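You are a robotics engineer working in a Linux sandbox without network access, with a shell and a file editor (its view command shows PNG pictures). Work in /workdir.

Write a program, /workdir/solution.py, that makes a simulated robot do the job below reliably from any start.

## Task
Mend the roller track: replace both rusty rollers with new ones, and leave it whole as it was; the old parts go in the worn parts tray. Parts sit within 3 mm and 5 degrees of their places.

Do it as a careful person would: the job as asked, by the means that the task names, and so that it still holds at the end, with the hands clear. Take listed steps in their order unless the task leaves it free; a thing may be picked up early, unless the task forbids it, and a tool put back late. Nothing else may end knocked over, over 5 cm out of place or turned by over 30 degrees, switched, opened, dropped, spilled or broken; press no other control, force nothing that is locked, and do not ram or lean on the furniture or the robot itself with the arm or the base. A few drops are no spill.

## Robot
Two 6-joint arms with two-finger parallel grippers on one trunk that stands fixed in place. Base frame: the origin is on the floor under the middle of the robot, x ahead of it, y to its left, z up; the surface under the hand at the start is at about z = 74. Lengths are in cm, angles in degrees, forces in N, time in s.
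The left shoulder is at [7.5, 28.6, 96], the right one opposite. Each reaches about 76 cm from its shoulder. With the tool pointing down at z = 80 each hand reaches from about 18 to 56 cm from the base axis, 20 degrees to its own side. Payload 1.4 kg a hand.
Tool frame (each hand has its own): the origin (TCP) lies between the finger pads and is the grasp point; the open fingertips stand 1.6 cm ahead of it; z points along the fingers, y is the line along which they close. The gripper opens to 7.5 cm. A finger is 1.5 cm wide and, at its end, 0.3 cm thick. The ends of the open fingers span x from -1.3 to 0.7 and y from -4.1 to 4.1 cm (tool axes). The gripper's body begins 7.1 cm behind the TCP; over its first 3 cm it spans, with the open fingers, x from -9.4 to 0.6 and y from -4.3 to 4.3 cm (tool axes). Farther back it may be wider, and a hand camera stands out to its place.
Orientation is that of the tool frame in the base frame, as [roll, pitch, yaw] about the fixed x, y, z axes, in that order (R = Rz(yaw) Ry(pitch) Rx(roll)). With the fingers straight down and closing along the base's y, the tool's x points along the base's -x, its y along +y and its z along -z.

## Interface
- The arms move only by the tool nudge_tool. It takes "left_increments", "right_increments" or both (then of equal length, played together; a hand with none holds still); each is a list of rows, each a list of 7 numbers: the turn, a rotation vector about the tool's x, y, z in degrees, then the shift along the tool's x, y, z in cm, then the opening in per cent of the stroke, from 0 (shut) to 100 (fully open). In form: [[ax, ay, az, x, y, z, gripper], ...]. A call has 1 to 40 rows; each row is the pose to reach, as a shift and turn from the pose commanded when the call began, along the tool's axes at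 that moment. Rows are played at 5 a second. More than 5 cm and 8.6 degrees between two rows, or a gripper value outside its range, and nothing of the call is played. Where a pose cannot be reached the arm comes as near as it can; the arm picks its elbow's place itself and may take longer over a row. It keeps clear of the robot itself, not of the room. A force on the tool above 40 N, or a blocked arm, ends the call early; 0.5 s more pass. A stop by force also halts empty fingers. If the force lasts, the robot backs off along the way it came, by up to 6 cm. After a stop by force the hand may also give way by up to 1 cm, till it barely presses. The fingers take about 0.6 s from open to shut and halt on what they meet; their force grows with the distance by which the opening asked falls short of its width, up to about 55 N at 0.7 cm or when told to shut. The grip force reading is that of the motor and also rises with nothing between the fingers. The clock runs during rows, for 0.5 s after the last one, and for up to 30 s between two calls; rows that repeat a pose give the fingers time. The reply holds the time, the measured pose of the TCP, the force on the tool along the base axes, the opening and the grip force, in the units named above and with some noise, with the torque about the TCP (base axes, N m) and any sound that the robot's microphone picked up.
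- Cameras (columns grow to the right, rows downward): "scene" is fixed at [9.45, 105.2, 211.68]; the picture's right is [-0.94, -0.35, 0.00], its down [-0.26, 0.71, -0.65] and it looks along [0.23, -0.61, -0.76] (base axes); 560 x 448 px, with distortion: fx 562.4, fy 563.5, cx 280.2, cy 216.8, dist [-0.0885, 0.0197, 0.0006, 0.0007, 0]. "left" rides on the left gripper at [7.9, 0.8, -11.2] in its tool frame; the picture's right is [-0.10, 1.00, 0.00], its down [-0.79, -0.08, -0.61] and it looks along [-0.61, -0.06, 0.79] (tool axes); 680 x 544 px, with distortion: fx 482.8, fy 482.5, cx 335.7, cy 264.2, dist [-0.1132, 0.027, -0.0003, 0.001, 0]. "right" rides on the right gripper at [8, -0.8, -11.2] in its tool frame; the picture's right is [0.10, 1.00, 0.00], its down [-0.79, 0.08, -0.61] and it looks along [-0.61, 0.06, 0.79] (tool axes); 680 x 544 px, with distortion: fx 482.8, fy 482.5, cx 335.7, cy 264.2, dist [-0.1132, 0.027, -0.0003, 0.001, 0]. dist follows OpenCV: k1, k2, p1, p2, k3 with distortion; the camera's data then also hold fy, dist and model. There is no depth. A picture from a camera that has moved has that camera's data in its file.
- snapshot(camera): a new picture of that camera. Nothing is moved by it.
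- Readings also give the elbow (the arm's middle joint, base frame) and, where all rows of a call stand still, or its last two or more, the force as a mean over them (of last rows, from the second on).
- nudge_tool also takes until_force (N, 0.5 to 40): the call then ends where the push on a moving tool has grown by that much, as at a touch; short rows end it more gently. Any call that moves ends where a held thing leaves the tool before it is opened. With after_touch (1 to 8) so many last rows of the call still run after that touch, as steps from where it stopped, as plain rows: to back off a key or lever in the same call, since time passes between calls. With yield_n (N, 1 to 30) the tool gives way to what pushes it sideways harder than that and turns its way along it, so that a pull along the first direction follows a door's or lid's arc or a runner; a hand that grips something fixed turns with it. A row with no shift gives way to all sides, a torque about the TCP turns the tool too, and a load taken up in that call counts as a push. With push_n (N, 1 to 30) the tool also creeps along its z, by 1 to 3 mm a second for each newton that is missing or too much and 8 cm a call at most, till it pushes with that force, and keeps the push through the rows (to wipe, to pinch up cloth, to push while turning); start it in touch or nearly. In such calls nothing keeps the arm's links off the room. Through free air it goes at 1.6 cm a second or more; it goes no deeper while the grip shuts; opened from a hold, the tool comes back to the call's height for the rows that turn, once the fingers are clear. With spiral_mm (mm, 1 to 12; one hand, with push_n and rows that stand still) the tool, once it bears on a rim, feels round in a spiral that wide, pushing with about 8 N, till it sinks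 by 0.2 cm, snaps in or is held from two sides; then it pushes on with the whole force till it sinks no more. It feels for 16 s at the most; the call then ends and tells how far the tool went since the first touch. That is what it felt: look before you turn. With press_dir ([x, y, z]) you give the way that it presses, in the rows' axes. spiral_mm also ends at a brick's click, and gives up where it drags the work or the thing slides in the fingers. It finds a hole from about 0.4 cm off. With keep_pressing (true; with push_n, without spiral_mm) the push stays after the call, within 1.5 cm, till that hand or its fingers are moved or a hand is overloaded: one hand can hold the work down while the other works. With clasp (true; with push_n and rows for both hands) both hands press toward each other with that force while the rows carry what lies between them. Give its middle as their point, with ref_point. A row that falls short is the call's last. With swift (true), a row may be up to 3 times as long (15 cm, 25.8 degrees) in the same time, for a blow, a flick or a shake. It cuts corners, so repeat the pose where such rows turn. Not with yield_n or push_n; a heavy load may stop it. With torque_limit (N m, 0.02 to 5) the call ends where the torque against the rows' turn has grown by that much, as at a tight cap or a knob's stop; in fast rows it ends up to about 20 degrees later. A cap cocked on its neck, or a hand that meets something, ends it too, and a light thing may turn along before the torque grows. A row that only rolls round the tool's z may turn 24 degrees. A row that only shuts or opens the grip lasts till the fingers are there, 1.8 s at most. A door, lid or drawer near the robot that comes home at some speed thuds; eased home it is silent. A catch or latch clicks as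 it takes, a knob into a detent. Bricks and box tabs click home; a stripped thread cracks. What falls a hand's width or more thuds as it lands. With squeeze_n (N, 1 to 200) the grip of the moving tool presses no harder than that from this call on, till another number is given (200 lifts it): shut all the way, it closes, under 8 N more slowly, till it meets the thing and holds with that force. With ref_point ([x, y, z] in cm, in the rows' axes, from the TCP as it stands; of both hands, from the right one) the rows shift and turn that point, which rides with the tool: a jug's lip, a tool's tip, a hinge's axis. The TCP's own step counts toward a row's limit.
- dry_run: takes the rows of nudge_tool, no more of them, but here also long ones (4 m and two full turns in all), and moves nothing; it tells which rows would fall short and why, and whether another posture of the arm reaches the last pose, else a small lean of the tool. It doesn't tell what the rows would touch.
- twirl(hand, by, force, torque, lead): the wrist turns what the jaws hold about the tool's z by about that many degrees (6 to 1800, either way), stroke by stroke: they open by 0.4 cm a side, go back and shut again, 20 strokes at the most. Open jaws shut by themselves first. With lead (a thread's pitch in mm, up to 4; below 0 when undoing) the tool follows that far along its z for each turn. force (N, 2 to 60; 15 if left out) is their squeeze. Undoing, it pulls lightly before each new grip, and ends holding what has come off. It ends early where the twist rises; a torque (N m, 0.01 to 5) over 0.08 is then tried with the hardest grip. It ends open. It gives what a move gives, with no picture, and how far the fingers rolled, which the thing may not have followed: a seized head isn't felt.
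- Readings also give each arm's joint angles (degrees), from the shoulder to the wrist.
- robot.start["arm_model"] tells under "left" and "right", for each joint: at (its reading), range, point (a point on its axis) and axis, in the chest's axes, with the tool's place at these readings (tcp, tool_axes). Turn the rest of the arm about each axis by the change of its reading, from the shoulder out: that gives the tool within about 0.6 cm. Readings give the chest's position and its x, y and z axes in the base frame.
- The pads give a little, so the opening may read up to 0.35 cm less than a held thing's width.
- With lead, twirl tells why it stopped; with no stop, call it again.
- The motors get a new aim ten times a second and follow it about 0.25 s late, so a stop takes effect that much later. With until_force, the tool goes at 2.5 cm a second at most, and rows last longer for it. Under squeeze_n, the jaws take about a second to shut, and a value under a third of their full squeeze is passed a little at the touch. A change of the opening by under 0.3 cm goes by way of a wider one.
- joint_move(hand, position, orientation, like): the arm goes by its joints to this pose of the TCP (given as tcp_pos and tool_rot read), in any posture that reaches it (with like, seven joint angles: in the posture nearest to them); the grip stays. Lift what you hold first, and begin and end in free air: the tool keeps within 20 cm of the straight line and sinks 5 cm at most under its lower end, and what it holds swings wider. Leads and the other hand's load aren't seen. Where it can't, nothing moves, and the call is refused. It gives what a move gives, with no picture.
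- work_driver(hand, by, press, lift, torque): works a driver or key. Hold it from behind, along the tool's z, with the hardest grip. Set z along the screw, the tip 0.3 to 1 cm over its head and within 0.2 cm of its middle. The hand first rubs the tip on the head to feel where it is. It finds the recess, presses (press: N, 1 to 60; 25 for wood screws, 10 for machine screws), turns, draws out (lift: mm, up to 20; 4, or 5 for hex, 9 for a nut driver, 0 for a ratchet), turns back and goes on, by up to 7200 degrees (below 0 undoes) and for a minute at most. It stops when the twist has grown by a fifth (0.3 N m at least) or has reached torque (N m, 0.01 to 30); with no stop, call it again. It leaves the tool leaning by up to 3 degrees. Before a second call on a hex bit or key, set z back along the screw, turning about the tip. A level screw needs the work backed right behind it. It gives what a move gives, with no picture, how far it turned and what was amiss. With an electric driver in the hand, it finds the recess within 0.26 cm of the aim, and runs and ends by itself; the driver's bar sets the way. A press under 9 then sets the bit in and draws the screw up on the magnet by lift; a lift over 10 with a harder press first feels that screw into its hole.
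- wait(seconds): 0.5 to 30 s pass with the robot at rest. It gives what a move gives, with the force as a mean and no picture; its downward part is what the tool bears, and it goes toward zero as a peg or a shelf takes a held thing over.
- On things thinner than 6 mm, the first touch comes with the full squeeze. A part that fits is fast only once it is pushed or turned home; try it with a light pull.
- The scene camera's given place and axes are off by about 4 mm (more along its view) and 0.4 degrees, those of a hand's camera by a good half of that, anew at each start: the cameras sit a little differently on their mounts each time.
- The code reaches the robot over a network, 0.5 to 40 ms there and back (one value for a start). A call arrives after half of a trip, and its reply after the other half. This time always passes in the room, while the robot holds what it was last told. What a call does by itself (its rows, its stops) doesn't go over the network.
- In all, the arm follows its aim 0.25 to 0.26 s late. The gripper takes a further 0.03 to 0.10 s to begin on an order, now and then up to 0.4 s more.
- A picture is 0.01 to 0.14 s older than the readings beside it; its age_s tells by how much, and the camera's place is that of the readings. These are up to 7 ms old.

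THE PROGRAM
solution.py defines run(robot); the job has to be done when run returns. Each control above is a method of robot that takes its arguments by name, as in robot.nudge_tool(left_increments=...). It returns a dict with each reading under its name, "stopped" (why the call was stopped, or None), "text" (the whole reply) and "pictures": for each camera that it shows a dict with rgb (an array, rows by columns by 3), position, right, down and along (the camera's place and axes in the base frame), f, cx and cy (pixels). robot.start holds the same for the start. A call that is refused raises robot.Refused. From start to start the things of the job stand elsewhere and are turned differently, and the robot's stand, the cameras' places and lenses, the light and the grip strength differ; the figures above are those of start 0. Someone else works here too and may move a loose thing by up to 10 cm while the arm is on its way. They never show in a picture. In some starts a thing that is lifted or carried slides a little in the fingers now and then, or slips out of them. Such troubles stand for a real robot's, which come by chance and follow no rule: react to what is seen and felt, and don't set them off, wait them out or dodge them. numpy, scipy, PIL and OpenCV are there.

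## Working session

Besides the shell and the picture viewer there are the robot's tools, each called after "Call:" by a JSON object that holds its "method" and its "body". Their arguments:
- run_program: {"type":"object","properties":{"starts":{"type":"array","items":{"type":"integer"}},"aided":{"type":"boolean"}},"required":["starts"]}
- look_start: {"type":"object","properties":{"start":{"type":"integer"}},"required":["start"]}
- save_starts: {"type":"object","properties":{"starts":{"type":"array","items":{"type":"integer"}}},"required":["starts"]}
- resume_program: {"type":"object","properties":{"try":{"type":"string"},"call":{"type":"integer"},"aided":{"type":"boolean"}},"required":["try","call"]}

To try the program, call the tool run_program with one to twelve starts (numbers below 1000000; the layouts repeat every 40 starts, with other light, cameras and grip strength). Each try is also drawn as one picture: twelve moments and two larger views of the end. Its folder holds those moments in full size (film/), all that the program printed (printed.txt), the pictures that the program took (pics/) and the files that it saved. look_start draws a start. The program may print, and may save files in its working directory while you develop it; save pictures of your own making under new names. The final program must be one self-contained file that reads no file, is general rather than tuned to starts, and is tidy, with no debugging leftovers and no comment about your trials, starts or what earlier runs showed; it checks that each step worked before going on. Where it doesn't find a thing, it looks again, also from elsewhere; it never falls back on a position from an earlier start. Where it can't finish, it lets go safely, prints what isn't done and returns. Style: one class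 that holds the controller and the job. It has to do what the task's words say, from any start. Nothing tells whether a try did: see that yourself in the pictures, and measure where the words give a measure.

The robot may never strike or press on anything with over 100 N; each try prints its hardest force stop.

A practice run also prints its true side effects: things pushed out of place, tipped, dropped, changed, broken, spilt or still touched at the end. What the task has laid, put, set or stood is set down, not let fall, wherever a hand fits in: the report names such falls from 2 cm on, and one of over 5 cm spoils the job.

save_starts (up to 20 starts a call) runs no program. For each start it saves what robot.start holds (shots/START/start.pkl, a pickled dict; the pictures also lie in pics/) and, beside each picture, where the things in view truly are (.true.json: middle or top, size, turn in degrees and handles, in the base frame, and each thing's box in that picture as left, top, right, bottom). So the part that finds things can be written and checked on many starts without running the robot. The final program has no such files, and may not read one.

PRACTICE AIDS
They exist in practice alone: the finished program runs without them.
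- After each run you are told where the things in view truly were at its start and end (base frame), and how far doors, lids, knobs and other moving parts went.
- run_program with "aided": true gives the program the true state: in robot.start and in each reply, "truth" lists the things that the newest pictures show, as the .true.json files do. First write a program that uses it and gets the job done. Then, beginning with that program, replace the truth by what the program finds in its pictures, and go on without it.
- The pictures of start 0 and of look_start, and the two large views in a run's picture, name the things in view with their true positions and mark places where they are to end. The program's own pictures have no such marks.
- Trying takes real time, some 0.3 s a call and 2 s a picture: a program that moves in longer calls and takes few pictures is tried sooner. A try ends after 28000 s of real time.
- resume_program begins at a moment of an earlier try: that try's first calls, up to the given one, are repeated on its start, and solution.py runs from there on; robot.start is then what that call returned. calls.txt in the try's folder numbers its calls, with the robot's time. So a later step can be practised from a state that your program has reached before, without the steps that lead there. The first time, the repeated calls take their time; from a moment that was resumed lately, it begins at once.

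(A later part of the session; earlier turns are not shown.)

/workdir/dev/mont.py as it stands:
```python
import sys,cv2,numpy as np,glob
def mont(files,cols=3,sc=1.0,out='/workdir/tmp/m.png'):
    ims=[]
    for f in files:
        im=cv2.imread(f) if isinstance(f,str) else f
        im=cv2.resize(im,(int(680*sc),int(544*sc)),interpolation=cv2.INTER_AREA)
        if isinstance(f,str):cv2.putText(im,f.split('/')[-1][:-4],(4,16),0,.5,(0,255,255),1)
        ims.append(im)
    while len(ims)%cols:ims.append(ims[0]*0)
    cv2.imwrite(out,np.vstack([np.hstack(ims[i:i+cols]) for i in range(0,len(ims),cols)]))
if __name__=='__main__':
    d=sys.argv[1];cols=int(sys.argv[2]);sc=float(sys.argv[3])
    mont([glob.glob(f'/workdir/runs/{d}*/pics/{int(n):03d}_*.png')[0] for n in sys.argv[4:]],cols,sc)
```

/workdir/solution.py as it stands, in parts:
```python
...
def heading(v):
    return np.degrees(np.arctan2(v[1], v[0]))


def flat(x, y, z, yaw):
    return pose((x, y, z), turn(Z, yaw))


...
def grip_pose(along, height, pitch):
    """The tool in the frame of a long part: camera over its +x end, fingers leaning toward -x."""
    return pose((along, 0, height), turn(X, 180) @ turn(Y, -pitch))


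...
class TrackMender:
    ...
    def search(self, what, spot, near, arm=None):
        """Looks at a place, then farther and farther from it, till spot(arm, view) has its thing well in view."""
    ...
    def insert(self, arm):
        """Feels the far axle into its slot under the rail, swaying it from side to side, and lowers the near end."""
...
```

Call:
{"method": "run_program", "body": {"starts": [0,1,2,3]}}

```text
start 0: the program ran to its end; ended at 24 s after 451 calls; force stops 0; side effects: none; picture: runs/014_start0/film.png
truly, at the start (base frame, cm): track frame middle [49.2, -9.3, 77.0], turned -91.0 degrees; track roller middle [49.5, 3.9, 77.8], turned -91.0 degrees; track roller middle [40.3, 25.2, 76.8], turned -14.0 degrees; track roller middle [49.2, -9.3, 77.8], turned -91.0 degrees; track roller middle [46.7, 23.6, 76.8], turned -14.0 degrees; track roller middle [48.9, -22.5, 77.8], turned -91.0 degrees; guide rail middle [40.3, -9.1, 79.8], turned -91.0 degrees; guide rail middle [58.0, -9.6, 79.8], turned -91.0 degrees; rusty roller middle [49.4, -2.7, 77.8], turned -91.0 degrees; rusty roller middle [49.0, -15.9, 77.8], turned -91.0 degrees; worn parts tray top [45.9, -44.0, 74.4], turned -99.0 degrees; roller rest middle [49.9, 22.7, 75.6], turned -14.0 degrees; worn parts tray middle [45.9, -44.0, 76.0], turned -99.0 degrees
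truly, at the end (base frame, cm): track frame middle [49.2, -9.3, 77.0], turned -91.0 degrees; track roller middle [49.5, 3.9, 77.8], turned -91.0 degrees; track roller middle [40.3, 25.2, 76.8], turned -14.0 degrees; track roller middle [49.2, -9.3, 77.8], turned -91.0 degrees; track roller middle [46.7, 23.6, 76.8], turned -14.0 degrees; track roller middle [48.9, -22.5, 77.8], turned -91.0 degrees; guide rail middle [40.3, -9.1, 79.8], turned -91.0 degrees; guide rail middle [58.0, -9.6, 79.8], turned -91.0 degrees; rusty roller middle [49.4, -2.7, 77.8], turned -91.0 degrees; rusty roller middle [49.0, -15.9, 77.8], turned -91.0 degrees; worn parts tray top [45.9, -44.0, 74.4], turned -99.0 degrees; worn parts tray middle [45.9, -44.0, 76.0], turned -99.0 degrees; roller rest middle [49.9, 22.7, 75.6], turned -14.0 degrees

start 1: the program ran to its end; ended at 20 s after 451 calls; force stops 0; side effects: none; picture: runs/014_start1/film.png
truly, at the start (base frame, cm): track frame middle [37.3, 2.5, 77.0], turned -104.0 degrees; track roller middle [40.6, 15.3, 77.8], turned -104.0 degrees; track roller middle [33.5, 39.3, 76.8], turned 12.0 degrees; track roller middle [37.3, 2.5, 77.8], turned -104.0 degrees; track roller middle [40.0, 40.7, 76.8], turned 12.0 degrees; track roller middle [34.1, -10.3, 77.8], turned -104.0 degrees; guide rail middle [28.8, 4.7, 79.8], turned -104.0 degrees; guide rail middle [45.9, 0.3, 79.8], turned -104.0 degrees; rusty roller middle [39.0, 8.9, 77.8], turned -104.0 degrees; rusty roller middle [35.7, -3.9, 77.8], turned -104.0 degrees; worn parts tray top [37.8, -34.0, 74.4], turned -82.0 degrees; worn parts tray middle [37.8, -34.0, 76.0], turned -82.0 degrees; roller rest middle [43.3, 41.5, 75.6],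 turned 12.0 degrees
truly, at the end (base frame, cm): track frame middle [37.3, 2.5, 77.0], turned -104.0 degrees; track roller middle [40.6, 15.3, 77.8], turned -104.0 degrees; track roller middle [33.5, 39.3, 76.8], turned 12.0 degrees; track roller middle [37.3, 2.5, 77.8], turned -104.0 degrees; track roller middle [40.0, 40.7, 76.8], turned 12.0 degrees; track roller middle [34.1, -10.3, 77.8], turned -104.0 degrees; guide rail middle [28.8, 4.7, 79.8], turned -104.0 degrees; guide rail middle [45.9, 0.3, 79.8], turned -104.0 degrees; rusty roller middle [39.0, 8.9, 77.8], turned -104.0 degrees; rusty roller middle [35.7, -3.9, 77.8], turned -104.0 degrees; worn parts tray top [37.8, -34.0, 74.4], turned -82.0 degrees; roller rest middle [43.3, 41.5, 75.6], turned 12.0 degrees; worn parts tray middle [37.8, -34.0, 76.0], turned -82.0 degrees

start 2: the program ran to its end; ended at 26 s after 451 calls; force stops 0; side effects: none; picture: runs/014_start2/film.png
truly, at the start (base frame, cm): track frame middle [34.0, -6.5, 77.0], turned -93.0 degrees; track roller middle [34.5, 6.6, 77.8], turned -93.0 degrees; track roller middle [28.5, 23.4, 76.8], turned 22.0 degrees; track roller middle [34.0, -6.5, 77.8], turned -93.0 degrees; track roller middle [34.6, 25.9, 76.8], turned 22.0 degrees; track roller middle [33.4, -19.7, 77.8], turned -93.0 degrees; guide rail middle [25.1, -6.2, 79.8], turned -93.0 degrees; guide rail middle [42.8, -6.9, 79.8], turned -93.0 degrees; rusty roller middle [34.3, 0.0, 77.8], turned -93.0 degrees; rusty roller middle [33.7, -13.1, 77.8], turned -93.0 degrees; worn parts tray top [39.7, -40.0, 74.4], turned -102.0 degrees; roller rest middle [37.7, 27.1, 75.6], turned 22.0 degrees; worn parts tray middle [39.7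, -40.0, 76.0], turned -102.0 degrees; leaflet middle [71.0, -2.8, 87.3], turned -107.0 degrees
truly, at the end (base frame, cm): track frame middle [34.0, -6.5, 77.0], turned -93.0 degrees; track roller middle [34.5, 6.6, 77.8], turned -93.0 degrees; track roller middle [28.5, 23.4, 76.8], turned 22.0 degrees; track roller middle [34.0, -6.5, 77.8], turned -93.0 degrees; track roller middle [34.6, 25.9, 76.8], turned 22.0 degrees; track roller middle [33.4, -19.7, 77.8], turned -93.0 degrees; guide rail middle [25.1, -6.2, 79.8], turned -93.0 degrees; guide rail middle [42.8, -6.9, 79.8], turned -93.0 degrees; rusty roller middle [34.3, 0.0, 77.8], turned -93.0 degrees; rusty roller middle [33.7, -13.1, 77.8], turned -93.0 degrees; worn parts tray top [39.7, -40.0, 74.4], turned -102.0 degrees; roller rest middle [37.7, 27.1, 75.6], turned 22.0 degrees; worn parts tray middle [39.7, -40.0, 76.0], turned -102.0 degrees; leaflet middle [71.0, -2.8, 87.3], turned -107.0 degrees

start 3: the program ran to its end; ended at 18 s after 451 calls; force stops 0; side effects: none; picture: runs/014_start3/film.png
truly, at the start (base frame, cm): track frame middle [50.5, -14.8, 77.0], turned -95.0 degrees; track roller middle [51.7, -1.7, 77.8], turned -95.0 degrees; track roller middle [46.0, 25.2, 76.8], turned -14.0 degrees; track roller middle [50.5, -14.8, 77.8], turned -95.0 degrees; track roller middle [52.4, 23.6, 76.8], turned -14.0 degrees; track roller middle [49.3, -28.0, 77.8], turned -95.0 degrees; guide rail middle [41.7, -14.0, 79.8], turned -95.0 degrees; guide rail middle [59.3, -15.6, 79.8], turned -95.0 degrees; rusty roller middle [51.1, -8.3, 77.8], turned -95.0 degrees; rusty roller middle [49.9, -21.4, 77.8], turned -95.0 degrees; worn parts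 tray top [50.0, -47.6, 74.4], turned -115.0 degrees; worn parts tray middle [50.0, -47.6, 76.0], turned -115.0 degrees; roller rest middle [55.7, 22.8, 75.6], turned -14.0 degrees
truly, at the end (base frame, cm): track frame middle [50.5, -14.8, 77.0], turned -95.0 degrees; track roller middle [51.7, -1.7, 77.8], turned -95.0 degrees; track roller middle [46.0, 25.2, 76.8], turned -14.0 degrees; track roller middle [50.5, -14.8, 77.8], turned -95.0 degrees; track roller middle [52.4, 23.6, 76.8], turned -14.0 degrees; track roller middle [49.3, -28.0, 77.8], turned -95.0 degrees; guide rail middle [41.7, -14.0, 79.8], turned -95.0 degrees; guide rail middle [59.3, -15.6, 79.8], turned -95.0 degrees; rusty roller middle [51.1, -8.3, 77.8], turned -95.0 degrees; rusty roller middle [49.9, -21.4, 77.8], turned -95.0 degrees; worn parts tray top [50.0, -47.6, 74.4], turned -115.0 degrees; worn parts tray middle [50.0, -47.6, 76.0], turned -115.0 degrees; roller rest middle [55.7, 22.8, 75.6], turned -14.0 degrees
```

```bash
cd /workdir/dev; cat > t30.py <<'E'
import json,re,glob,collections,sys,numpy as np,pickle
sys.path.insert(0,'/workdir')
import solution as S
D=sum([json.load(open(f)) for f in glob.glob('/workdir/runs/014*/dry.json')],[])
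L=[];cnt=collections.Counter()
for end,way,yaw,lean,op,t in D:
    m=re.search(r'\(row (\d+): ([^;]*);',t)
    why=re.sub(r'\d','#',m.group(2)) if m else t[:20];cnt[why]+=1
    k=int(m.group(1))-8 if m else 33
    if k<1: continue
    P=np.array([S.flat(*(np.array(end)+np.array(way)*d),yaw)@S.grip_pose(0,0,lean) for d in np.arange(33)[::-1]*0.65])
    L.append((P,k,'body' in why,op))
print(cnt);pickle.dump(L,open('/workdir/tmp/body.pkl','wb'))
def old(P,op):
    pts=np.array([[x,y,z,1] for x,z in((10,-10),(11.3,-12),(0.8,-6.4),(-9.4,-7.1)) for y in(-3,3)])
    x,y,z=np.einsum('nij,kj->ink',P,pts)[:3]
    deck=np.max([x-15.8,z-85.6,np.abs(y)-48],0);sh=np.maximum(np.hypot(x-6,np.abs(y)-30)-8,z-100)
    return np.minimum(deck,sh).min(1)
v=np.array([(old(P,op)[k],*P[k,:3,3],S.heading(P[k,:3,0])%360,-np.degrees(np.arcsin(P[k,2,0])),op) for P,k,b,op in L if b])
print(len(v),np.percentile(v[:,0],[1,10,25,50,75,90,99]))
print(v[np.argsort(-v[:,0])][:60:3].round(0))
E
python3 t30.py
```

```text
Counter({"the arm would meet the robot's body": 1204, 'every row is in reac': 531, 'joint # at its end (# is at the shoulder)': 58, 'joint #, # at its end (# is at the shoulder)': 5, 'the arm would meet the other arm': 2})
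1194 [-4.96 -2.49 -0.45  1.96  3.43  5.35  7.96]
[[ 17.  10.   1.  97. 188.  12.  85.]
 [  8.  15.   4.  88. 309.   3. 100.]
 [  8.  16.   3.  87. 157.   5.  25.]
 [  8.  19.   9.  88. 294.  13. 100.]
 [  8.  20.  -5.  88. 278.  16. 100.]
 [  8.  18.   5.  87. 211.   1.  55.]
 [  8.  18.  -6.  88. 145.  19.  25.]
 [  8.  19. -45.  87. 211.  -5.  85.]
 [  7.  18. -14.  87. 166. -15.  25.]
 [  7.  19. -16.  87. 308.  21.  25.]
 [  7.  17.  -7.  87. 141. -13. 100.]
 [  7.  19.  -7.  86. 223.  -2. 100.]
 [  7.  12. -13.  87. 148.  23. 100.]
 [  7.  20. -13.  87. 287.  -9. 100.]
 [  7.  14.   6.  87. 300.  24.  55.]
 [  7.  18.  -2.  86. 199.  12. 100.]
 [  7.  17.   6.  86. 171.   3.  55.]
 [  7.  19. -11.  86. 203. -20.  55.]
 [  7.  18.  -8.  86. 161. -12.  25.]
 [  6.  20.  -7.  87. 243.   3.  85.]]
```

```bash
cd /workdir/dev; cat > t31.py <<'E'
import pickle,sys,numpy as np
sys.path.insert(0,'/workdir')
import solution as S
from scipy.optimize import least_squares
L=pickle.load(open('/workdir/tmp/body.pkl','rb'))
B=np.array([P[k] for P,k,b,op in L if b]);Bo=np.array([op for P,k,b,op in L if b])
F=np.array([P[j] for P,k,b,op in L for j in range(k-1,max(k-8,-1),-3)]);Fo=np.array([op for P,k,b,op in L for j in range(k-1,max(k-8,-1),-3)])
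def parts(P,op,p):
    h=op/100*3.75;n=len(P);one=np.ones(n)
    pts=[]
    for x,y,z in[(0,h+.3,1.6),(0.8,h+.7,-1.4),(0.8,h+2.3,-5.5),(p[0],p[1]*one,p[2]),(p[3],p[4]*one,p[5]),(p[6],p[7]*one,p[8]),(p[9],p[10]*one,p[11])]:
        for s in(-1,1): pts.append(np.c_[x*one,s*y,z*one,one])
    x,y,z=np.einsum('nij,knj->ink',P,np.array(pts))[:3]
    d=np.stack([x-p[12],z-p[13],np.abs(y)-p[14],p[18]-z]);deck=np.linalg.norm(np.maximum(d,0),axis=0)+np.minimum(d.max(0),0)-p[17]
    sh=np.maximum(np.hypot(x-6,np.abs(y)-30)-p[15],z-p[16])
    return np.stack([deck,sh])
def cl(P,op,p): return parts(P,op,p).min((0,2))
p0=np.array([10,3,-10,11.3,3,-12,-9.4,2,-7.1,-3,3,-14,15.8,85.,48,8,100,1.0,78])
def res(p): return np.r_[np.maximum(cl(B,Bo,p),0),np.minimum(cl(F,Fo,p),0),0.3*(p-p0)]
r=least_squares(res,p0,loss='soft_l1',f_scale=0.3);p=r.x
print(p.round(1))
cb,cf=cl(B,Bo,p),cl(F,Fo,p)
print('blocked',np.percentile(cb,[1,10,50,90,95,99]),'free',np.percentile(cf,[0.2,1,5,10,50]))
a=parts(B,Bo,p).transpose(1,0,2).reshape(len(B),-1).argmin(1);print(np.bincount(a//2,minlength=14).reshape(2,7))
for i in np.argsort(-cb)[:28:2]: print('B',cb[i].round(1),B[i,:3,3].round(0),round(S.heading(B[i,:3,0])%360),round(-np.degrees(np.arcsin(B[i,2,0]))),Bo[i])
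for i in np.argsort(cf)[:12:2]: print('F',cf[i].round(1),F[i,:3,3].round(0),round(S.heading(F[i,:3,0])%360),round(-np.degrees(np.arcsin(F[i,2,0]))),Fo[i],parts(F[i:i+1],Fo[i:i+1],p).argmin()//2)
E
python3 t31.py
```

```text
[  8.7  -0.   -9.    9.2   0.  -13.3  -7.5   6.2  -4.7  -5.1   8.8 -15.3  19.   75.4  46.1   6.6 100.   13.8  94.8]
blocked [-1.1  -0.08 -0.02  0.19  0.38  1.16] free [-0.94 -0.18 -0.06 -0.04  0.19]
[[314 274 220  87  25  69   0]
 [  1  18  45  65  48  23   5]]
B 6.2 [10.  1. 97.] 188 12 85
B 1.7 [ 21. -35.  93.] 128 39 25
B 1.6 [ 17. -32.  95.] 60 20 55
B 1.5 [ 16. -25.  93.] 291 -12 25
B 1.3 [ 18. -12.  91.] 220 38 85
B 1.3 [ 14. -23.  97.] 153 7 55
B 1.2 [ 24. -28.  89.] 165 18 25
B 1.2 [ 18. -32.  91.] 94 10 25
B 1.1 [ 18. -25.  93.] 270 37 55
B 0.9 [ 14. -30.  97.] 171 15 55
B 0.9 [ 18. -28.  93.] 106 1 55
B 0.9 [ 15. -25.  91.] 264 -14 55
B 0.8 [ 19. -34.  90.] 97 28 55
B 0.8 [ 19. -21.  98.] 220 35 25
F -2.2 [ 16. -31.  94.] 193 35 55 10
F -1.7 [ 18. -32.  95.] 193 35 55 10
F -1.5 [ 18. -32.  78.] 187 -7 55 10
F -1.3 [ 23. -27.  80.] 203 19 55 11
F -1.1 [ 15. -24.  92.] 244 27 55 10
F -1.0 [ 20. -22.  87.] 232 34 55 11
```

```bash
cd /workdir/dev; cat > t31.py <<'E'
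import pickle,sys,numpy as np
sys.path.insert(0,'/workdir')
import solution as S
from scipy.optimize import least_squares
L=pickle.load(open('/workdir/tmp/body.pkl','rb'))
B=np.array([P[k] for P,k,b,op in L if b]);Bo=np.array([op for P,k,b,op in L if b])
F=np.array([P[j] for P,k,b,op in L for j in range(k-1,max(k-8,-1),-3)]);Fo=np.array([op for P,k,b,op in L for j in range(k-1,max(k-8,-1),-3)])
def parts(P,op,p):
    h=op/100*3.75;n=len(P);one=np.ones(n)
    pts=[]
    for x,y,z in[(0,h+.3,1.0),(0,h+1.2,-2.5),(0,h+2.3,-6),(p[0],p[1]*one,p[2]),(p[3],p[4]*one,p[5]),(p[6],p[7]*one,p[8]),(p[9],p[10]*one,p[11])]:
        for s in(-1,1): pts.append(np.c_[x*one,s*y,z*one,one])
    x,y,z=np.einsum('nij,knj->ink',P,np.array(pts))[:3]
    deck=np.hypot(np.maximum(x-p[12],0),z-p[13])-p[14]
    sh=np.maximum(np.hypot(x-6,np.abs(y)-30)-p[15],z-p[16])
    return np.stack([deck,sh])
def cl(P,op,p): return parts(P,op,p).min((0,2))
p0=np.array([10,1,-10,-4,3,-4,-9.4,3,-7.1,-3,3,-14,17,85.,3,8,100])
def res(p): return np.r_[2*np.maximum(cl(B,Bo,p),0),np.minimum(cl(F,Fo,p),0),0.5*(p-p0)]
r=least_squares(res,p0,loss='soft_l1',f_scale=0.5);p=r.x
print(p.round(1))
cb,cf=cl(B,Bo,p),cl(F,Fo,p)
print('blocked',np.percentile(cb,[1,10,50,90,95,99]),'free',np.percentile(cf,[0.2,1,5,10,50]))
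a=parts(B,Bo,p).transpose(1,0,2).reshape(len(B),-1).argmin(1);print(np.bincount(a//2,minlength=14).reshape(2,7))
for i in np.argsort(-cb)[:20:2]: print('B',cb[i].round(1),B[i,:3,3].round(0),round(S.heading(B[i,:3,0])%360),round(-np.degrees(np.arcsin(B[i,2,0]))),Bo[i])
for i in np.argsort(cf)[:12:2]: print('F',cf[i].round(1),F[i,:3,3].round(0),round(S.heading(F[i,:3,0])%360),round(-np.degrees(np.arcsin(F[i,2,0]))),Fo[i],parts(F[i:i+1],Fo[i:i+1],p).argmin()//2)
E
python3 t31.py
```

```text
[  9.1  -0.  -11.9  -5.9   3.8  -4.1  -7.1   5.7  -7.5  -1.3   5.8  -9.   17.9  85.7   1.    7.2 102.6]
blocked [-1.87 -0.91 -0.21  0.52  0.67  1.09] free [-1.46 -1.   -0.69 -0.4   1.21]
[[301 267 168  48  49  36  73]
 [  6   7  33 148   3  19  36]]
B 9.3 [10.  1. 97.] 188 12 85
B 1.7 [ 17. -27.  95.] 182 15 100
B 1.6 [ 18. -12.  91.] 220 38 85
B 1.4 [ 23. -13.  75.] 273 -18 100
B 1.2 [ 21. -35.  93.] 128 39 25
B 1.1 [ 21. -22.  86.] 306 -11 25
B 1.1 [ 21. -44.  93.] 119 35 100
B 1.1 [ 17. -27.  90.] 192 -12 55
B 1.0 [ 27. -15.  79.] 304 -19 100
B 1.0 [ 26. -20.  81.] 304 -4 85
F -2.3 [ 13. -33.  98.] 118 22 85 8
F -2.0 [ 18. -32.  78.] 187 -7 55 10
F -1.8 [ 20. -23.  94.] 227 32 85 10
F -1.6 [ 18. -32.  77.] 179 -12 55 10
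F -1.5 [ 20. -24.  90.] 216 9 25 10
F -1.5 [ 20. -37.  92.] 166 14 85 10
```

```bash
cd /workdir/dev; for s in 31 37; do grep -A200 DROP ../runs/013_start$s/dev.txt | grep "search" | head -3 | cut -c1-100; done; grep -A30 DROP ../runs/013_start37/dev.txt | grep "  part" | head -12 | cut -c1-130; grep -A40 DROP ../runs/013_start34/dev.txt | grep "search\|PICK\|load\|holes" | cut -c1-130;  python3 - <<'E'
import re
from mont import mont
r='/workdir/runs/013_start'
fs=[]
for s in(31,37,34):
    t=open(r+'%d/dev.txt'%s).read().split('DROP')[1]
    n=int(re.search(r'search \D*(\d+)',t).group(1))
    fs+=[r+'%d/v%03d.jpg'%(s,k) for k in((n,n+1) if s!=34 else (n,n+4))]
mont(fs,3,0.6)
E
```

```text
search a stray roller 29 [ 47.   -15.08] None
search a stray roller 30 (46, -11) None
search a stray roller 31 (46, -33) [ 47.82 -15.19  79.26]
search a stray roller 19 [38.7  -9.08] None
search a stray roller 20 (46, -11) None
search a stray roller 21 (28, -11) None
  part 19 [46.05 33.36 75.74] [ 0.05 -0.64 -0.86  0.47  0.01  2.38] sup 0.77 140 [0.7  0.14 0.31 0.01 0.41 0.35]
  part 19 [39.09 -6.62 75.89] [ 0.59  0.38 -0.71 -1.03 -2.32 -0.51] sup 0.52 51 [0.04 0.13 0.17 0.01 1.69 1.22]
  part 19 [65.   -9.81 76.88] [ 2.5   0.19  0.28 -0.6  -0.19  0.31] sup 0.70 31 [1.3  0.51 0.41 0.01 2.44 2.95]
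  part 19 [46.57 54.85 75.91] [ 1.07 -1.15 -0.69  2.94 -0.5   0.28] sup 0.23 36 [1.09 0.08 0.42 0.01 2.18 0.68]
  part 19 [53.5  48.64 74.82] [ 3.5  -0.86 -1.78 -0.    0.05 -0.94] sup 0.46 84 [0.25 0.74 0.29 0.01 0.85 1.87]
  part 19 [ 36.75 -14.49  76.42] [ 1.25 -0.49 -0.18  0.84  2.93  6.68] sup 0.61 35 [0.06 0.18 0.46 0.01 1.94 0.92]
  part 19 [52.09 58.45 74.91] [ 0.59 -0.55 -1.69 -3.54 -6.72 -3.82] sup 0.26 49 [0.24 0.88 0.34 0.01 0.88 2.21]
  part 19 [42.55  6.92 80.52] [ 0.55  0.42 -0.48  0.04  0.29  0.15] sup 0.79 78 [0.04 0.69 0.55 0.01 0.92 1.09]
  part 19 [40.48 -3.54 80.42] [ 0.98  1.46 -0.58  2.26 16.1   2.01] sup 0.54 73 [0.05 0.17 0.18 0.01 0.69 0.71]
  part 19 [44.94 28.92 77.85] [ 1.44  3.92 -3.15 -1.47  0.07  0.86] sup 0.70 124 [0.69 0.14 0.31 0.01 0.4  0.36]
  part 19 [44.28 42.71 80.56] [ 1.28 -0.79 -0.44  2.46 -0.43 -1.85] sup 0.29 44 [0.98 0.07 0.46 0.01 2.89 0.58]
  part 19 [37.37 -8.45 79.31] [ 0.87  1.55 -1.69  0.69  1.54  1.01] sup 0.44 67 [0.02 0.05 0.07 0.01 1.43 1.07]
search the rail 37 [28.09 -9.24] [30.25 -2.43 74.79]
PICK right 1 [30.25 -2.43 74.79] -111.43955267609196 [3.7 0.  0.9] -20.0
  load 40 [ 2.64 -0.01  0.84] -18.7 sup 0.55 34 [0.53 0.02 0.09 0.94 0.72 0.13]
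  load 41 [ 2.1  -0.01  0.79] -18.0 sup 0.63 34 [0.51 0.02 0.12 0.93 0.75 0.14]
  holes [0.24 0.12 3.21 0.23 0.11 2.52]
  holes [-0.51  0.23  1.83 -0.52  0.23  1.34]
```

View /workdir/tmp/m.png

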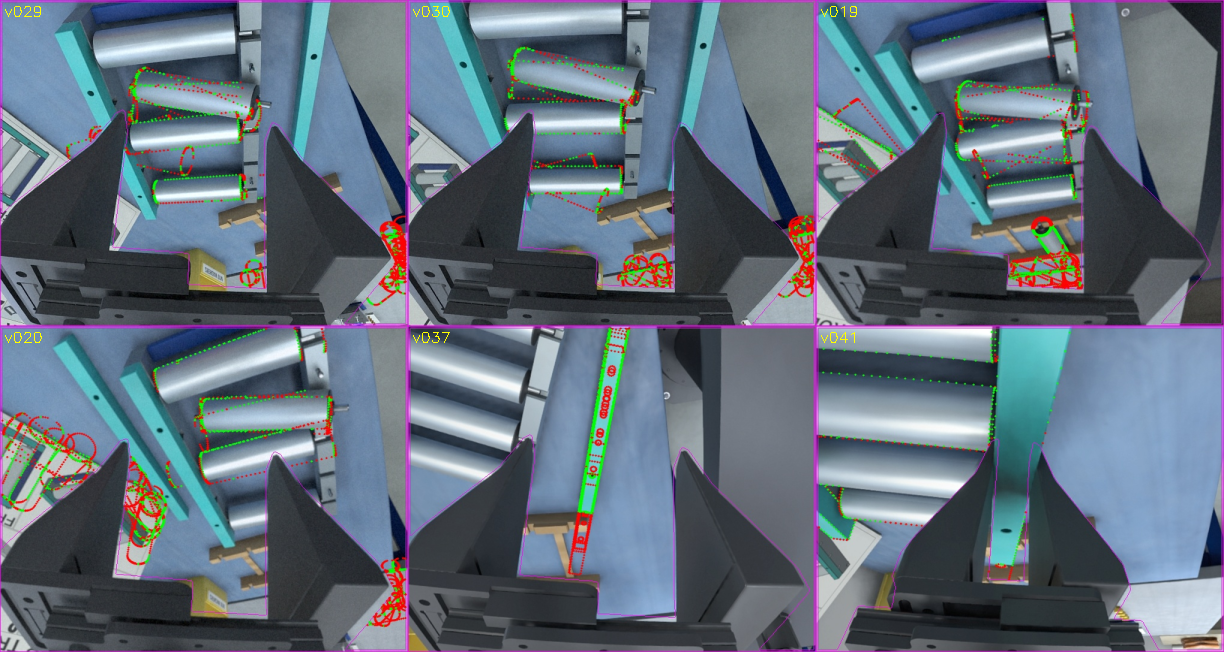

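```bash
cd /workdir/dev; ls -la; cat mk.sh; wc -l p*.py; cat fault.txt
```

```text
total 640
drwxr-xr-x 2 agent agent  4096 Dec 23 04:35 .
drwxr-xr-x 8 agent agent  4096 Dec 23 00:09 ..
-rw-r--r-- 1 agent agent   861 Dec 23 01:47 b1.py
-rw-r--r-- 1 agent agent  2241 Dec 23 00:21 calib.py
-rw-r--r-- 1 agent agent   922 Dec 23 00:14 col.py
-rw-r--r-- 1 agent agent  1961 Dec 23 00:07 common.py
-rw-r--r-- 1 agent agent  1606 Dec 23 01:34 dump.py
-rw-r--r-- 1 agent agent  1139 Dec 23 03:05 dump2.py
-rw-r--r-- 1 agent agent   727 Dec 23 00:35 dv.py
-rw-r--r-- 1 agent agent  1172 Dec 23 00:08 e1.py
-rw-r--r-- 1 agent agent   876 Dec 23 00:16 e2.py
-rw-r--r-- 1 agent agent   763 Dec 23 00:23 e3.py
-rw-r--r-- 1 agent agent 10929 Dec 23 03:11 e30.py
-rw-r--r-- 1 agent agent  1086 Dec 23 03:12 e31.py
-rw-r--r-- 1 agent agent 10585 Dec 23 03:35 e32.py
-rw-r--r-- 1 agent agent  7176 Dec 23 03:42 e33.py
-rw-r--r-- 1 agent agent 10232 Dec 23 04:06 e34.py
-rw-r--r-- 1 agent agent  2803 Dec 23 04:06 e35.py
-rw-r--r-- 1 agent agent   327 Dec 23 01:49 ed.py
-rw-r--r-- 1 agent agent    38 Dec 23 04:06 fault.txt
-rw-r--r-- 1 agent agent   448 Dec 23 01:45 k2.py
-rw-r--r-- 1 agent agent  1000 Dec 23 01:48 k3.py
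-rw-r--r-- 1 agent agent  1363 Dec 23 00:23 kin_part.py
-rw-r--r-- 1 agent agent  3048 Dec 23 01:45 ks.py
-rw-r--r-- 1 agent agent   154 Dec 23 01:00 mk.sh
-rw-r--r-- 1 agent agent   694 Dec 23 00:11 mont.py
-rw-r--r-- 1 agent agent   177 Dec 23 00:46 mv.py
-rw-r--r-- 1 agent agent  3050 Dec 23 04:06 p0_dev.py
-rw-r--r-- 1 agent agent 13072 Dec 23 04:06 p1_geom.py
-rw-r--r-- 1 agent agent 11335 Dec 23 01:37 p1_old.py
-rw-r--r-- 1 agent agent 11726 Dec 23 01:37 p2_old.py
-rw-r--r-- 1 agent agent 14044 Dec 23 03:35 p2_vis.py
-rw-r--r-- 1 agent agent 38676 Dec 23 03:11 p3_009.py
-rw-r--r-- 1 agent agent 39613 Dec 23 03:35 p3_010.py
-rw-r--r-- 1 agent agent 40421 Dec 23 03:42 p3_011.py
-rw-r--r-- 1 agent agent  8891 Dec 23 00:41 p3_core.py
-rw-r--r-- 1 agent agent 42839 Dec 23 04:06 p3_job.py
-rw-r--r-- 1 agent agent 34867 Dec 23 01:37 p3_old.py
-rw-r--r-- 1 agent agent  1019 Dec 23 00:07 reach.py
-rw-r--r-- 1 agent agent  1345 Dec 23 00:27 reach2.py
-rw-r--r-- 1 agent agent   706 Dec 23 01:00 rp.py
-rw-r--r-- 1 agent agent  1269 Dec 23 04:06 sm.py
-rw-r--r-- 1 agent agent   437 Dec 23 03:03 snd.py
-rw-r--r-- 1 agent agent 65178 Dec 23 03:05 sol009.py
-rw-r--r-- 1 agent agent  1547 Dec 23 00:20 t1.py
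-rw-r--r-- 1 agent agent   882 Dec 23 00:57 t10.py
-rw-r--r-- 1 agent agent  1125 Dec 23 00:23 t2.py
-rw-r--r-- 1 agent agent   630 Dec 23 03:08 t20.py
-rw-r--r-- 1 agent agent   717 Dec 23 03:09 t21.py
-rw-r--r-- 1 agent agent   737 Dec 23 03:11 t22.py
-rw-r--r-- 1 agent agent  1866 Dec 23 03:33 t23.py
-rw-r--r-- 1 agent agent   807 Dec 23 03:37 t24.py
-rw-r--r-- 1 agent agent  1974 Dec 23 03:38 t25.py
-rw-r--r-- 1 agent agent  1251 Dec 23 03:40 t26.py
-rw-r--r-- 1 agent agent  1623 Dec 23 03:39 t27.py
-rw-r--r-- 1 agent agent  1023 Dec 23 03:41 t28.py
-rw-r--r-- 1 agent agent   829 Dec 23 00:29 t3.py
-rw-r--r-- 1 agent agent  1159 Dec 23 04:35 t30.py
-rw-r--r-- 1 agent agent  1748 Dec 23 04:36 t31.py
-rw-r--r-- 1 agent agent   977 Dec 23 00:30 t4.py
-rw-r--r-- 1 agent agent   392 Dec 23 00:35 t5.py
-rw-r--r-- 1 agent agent  1461 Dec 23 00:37 t6.py
-rw-r--r-- 1 agent agent   484 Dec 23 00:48 t7.py
-rw-r--r-- 1 agent agent   297 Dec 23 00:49 t8.py
-rw-r--r-- 1 agent agent  1320 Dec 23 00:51 t9.py
-rw-r--r-- 1 agent agent   672 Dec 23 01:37 tc.py
-rw-r--r-- 1 agent agent   801 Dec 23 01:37 tc1.py
-rw-r--r-- 1 agent agent  1048 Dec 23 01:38 tc2.py
-rw-r--r-- 1 agent agent   868 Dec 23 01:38 tc3.py
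-rw-r--r-- 1 agent agent   725 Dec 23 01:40 tc4.py
-rw-r--r-- 1 agent agent  1176 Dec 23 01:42 tc5.py
-rw-r--r-- 1 agent agent 15115 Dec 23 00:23 vis.py
-rw-r--r-- 1 agent agent   523 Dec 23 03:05 vw.py
-rw-r--r-- 1 agent agent  5739 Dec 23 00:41 x1.py
-rw-r--r-- 1 agent agent  1093 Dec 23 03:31 x2.py
-rw-r--r-- 1 agent agent  1132 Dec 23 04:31 x_dry.py
-rw-r--r-- 1 agent agent  2161 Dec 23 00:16 xlib.py
cd /workdir/dev; cat p1_geom.py p2_vis.py p0_dev.py p3_job.py $@ > ../solution.py; python3 -c "
import sys;sys.path.insert(0,'/workdir');import solution"
    43 p0_dev.py
   331 p1_geom.py
   304 p1_old.py
   224 p2_old.py
   268 p2_vis.py
   786 p3_009.py
   793 p3_010.py
   808 p3_011.py
   170 p3_core.py
   855 p3_job.py
   724 p3_old.py
  5306 total
R1 R2 R1 R1L R2L S1L S2L S2 T1 T2 T2L
```

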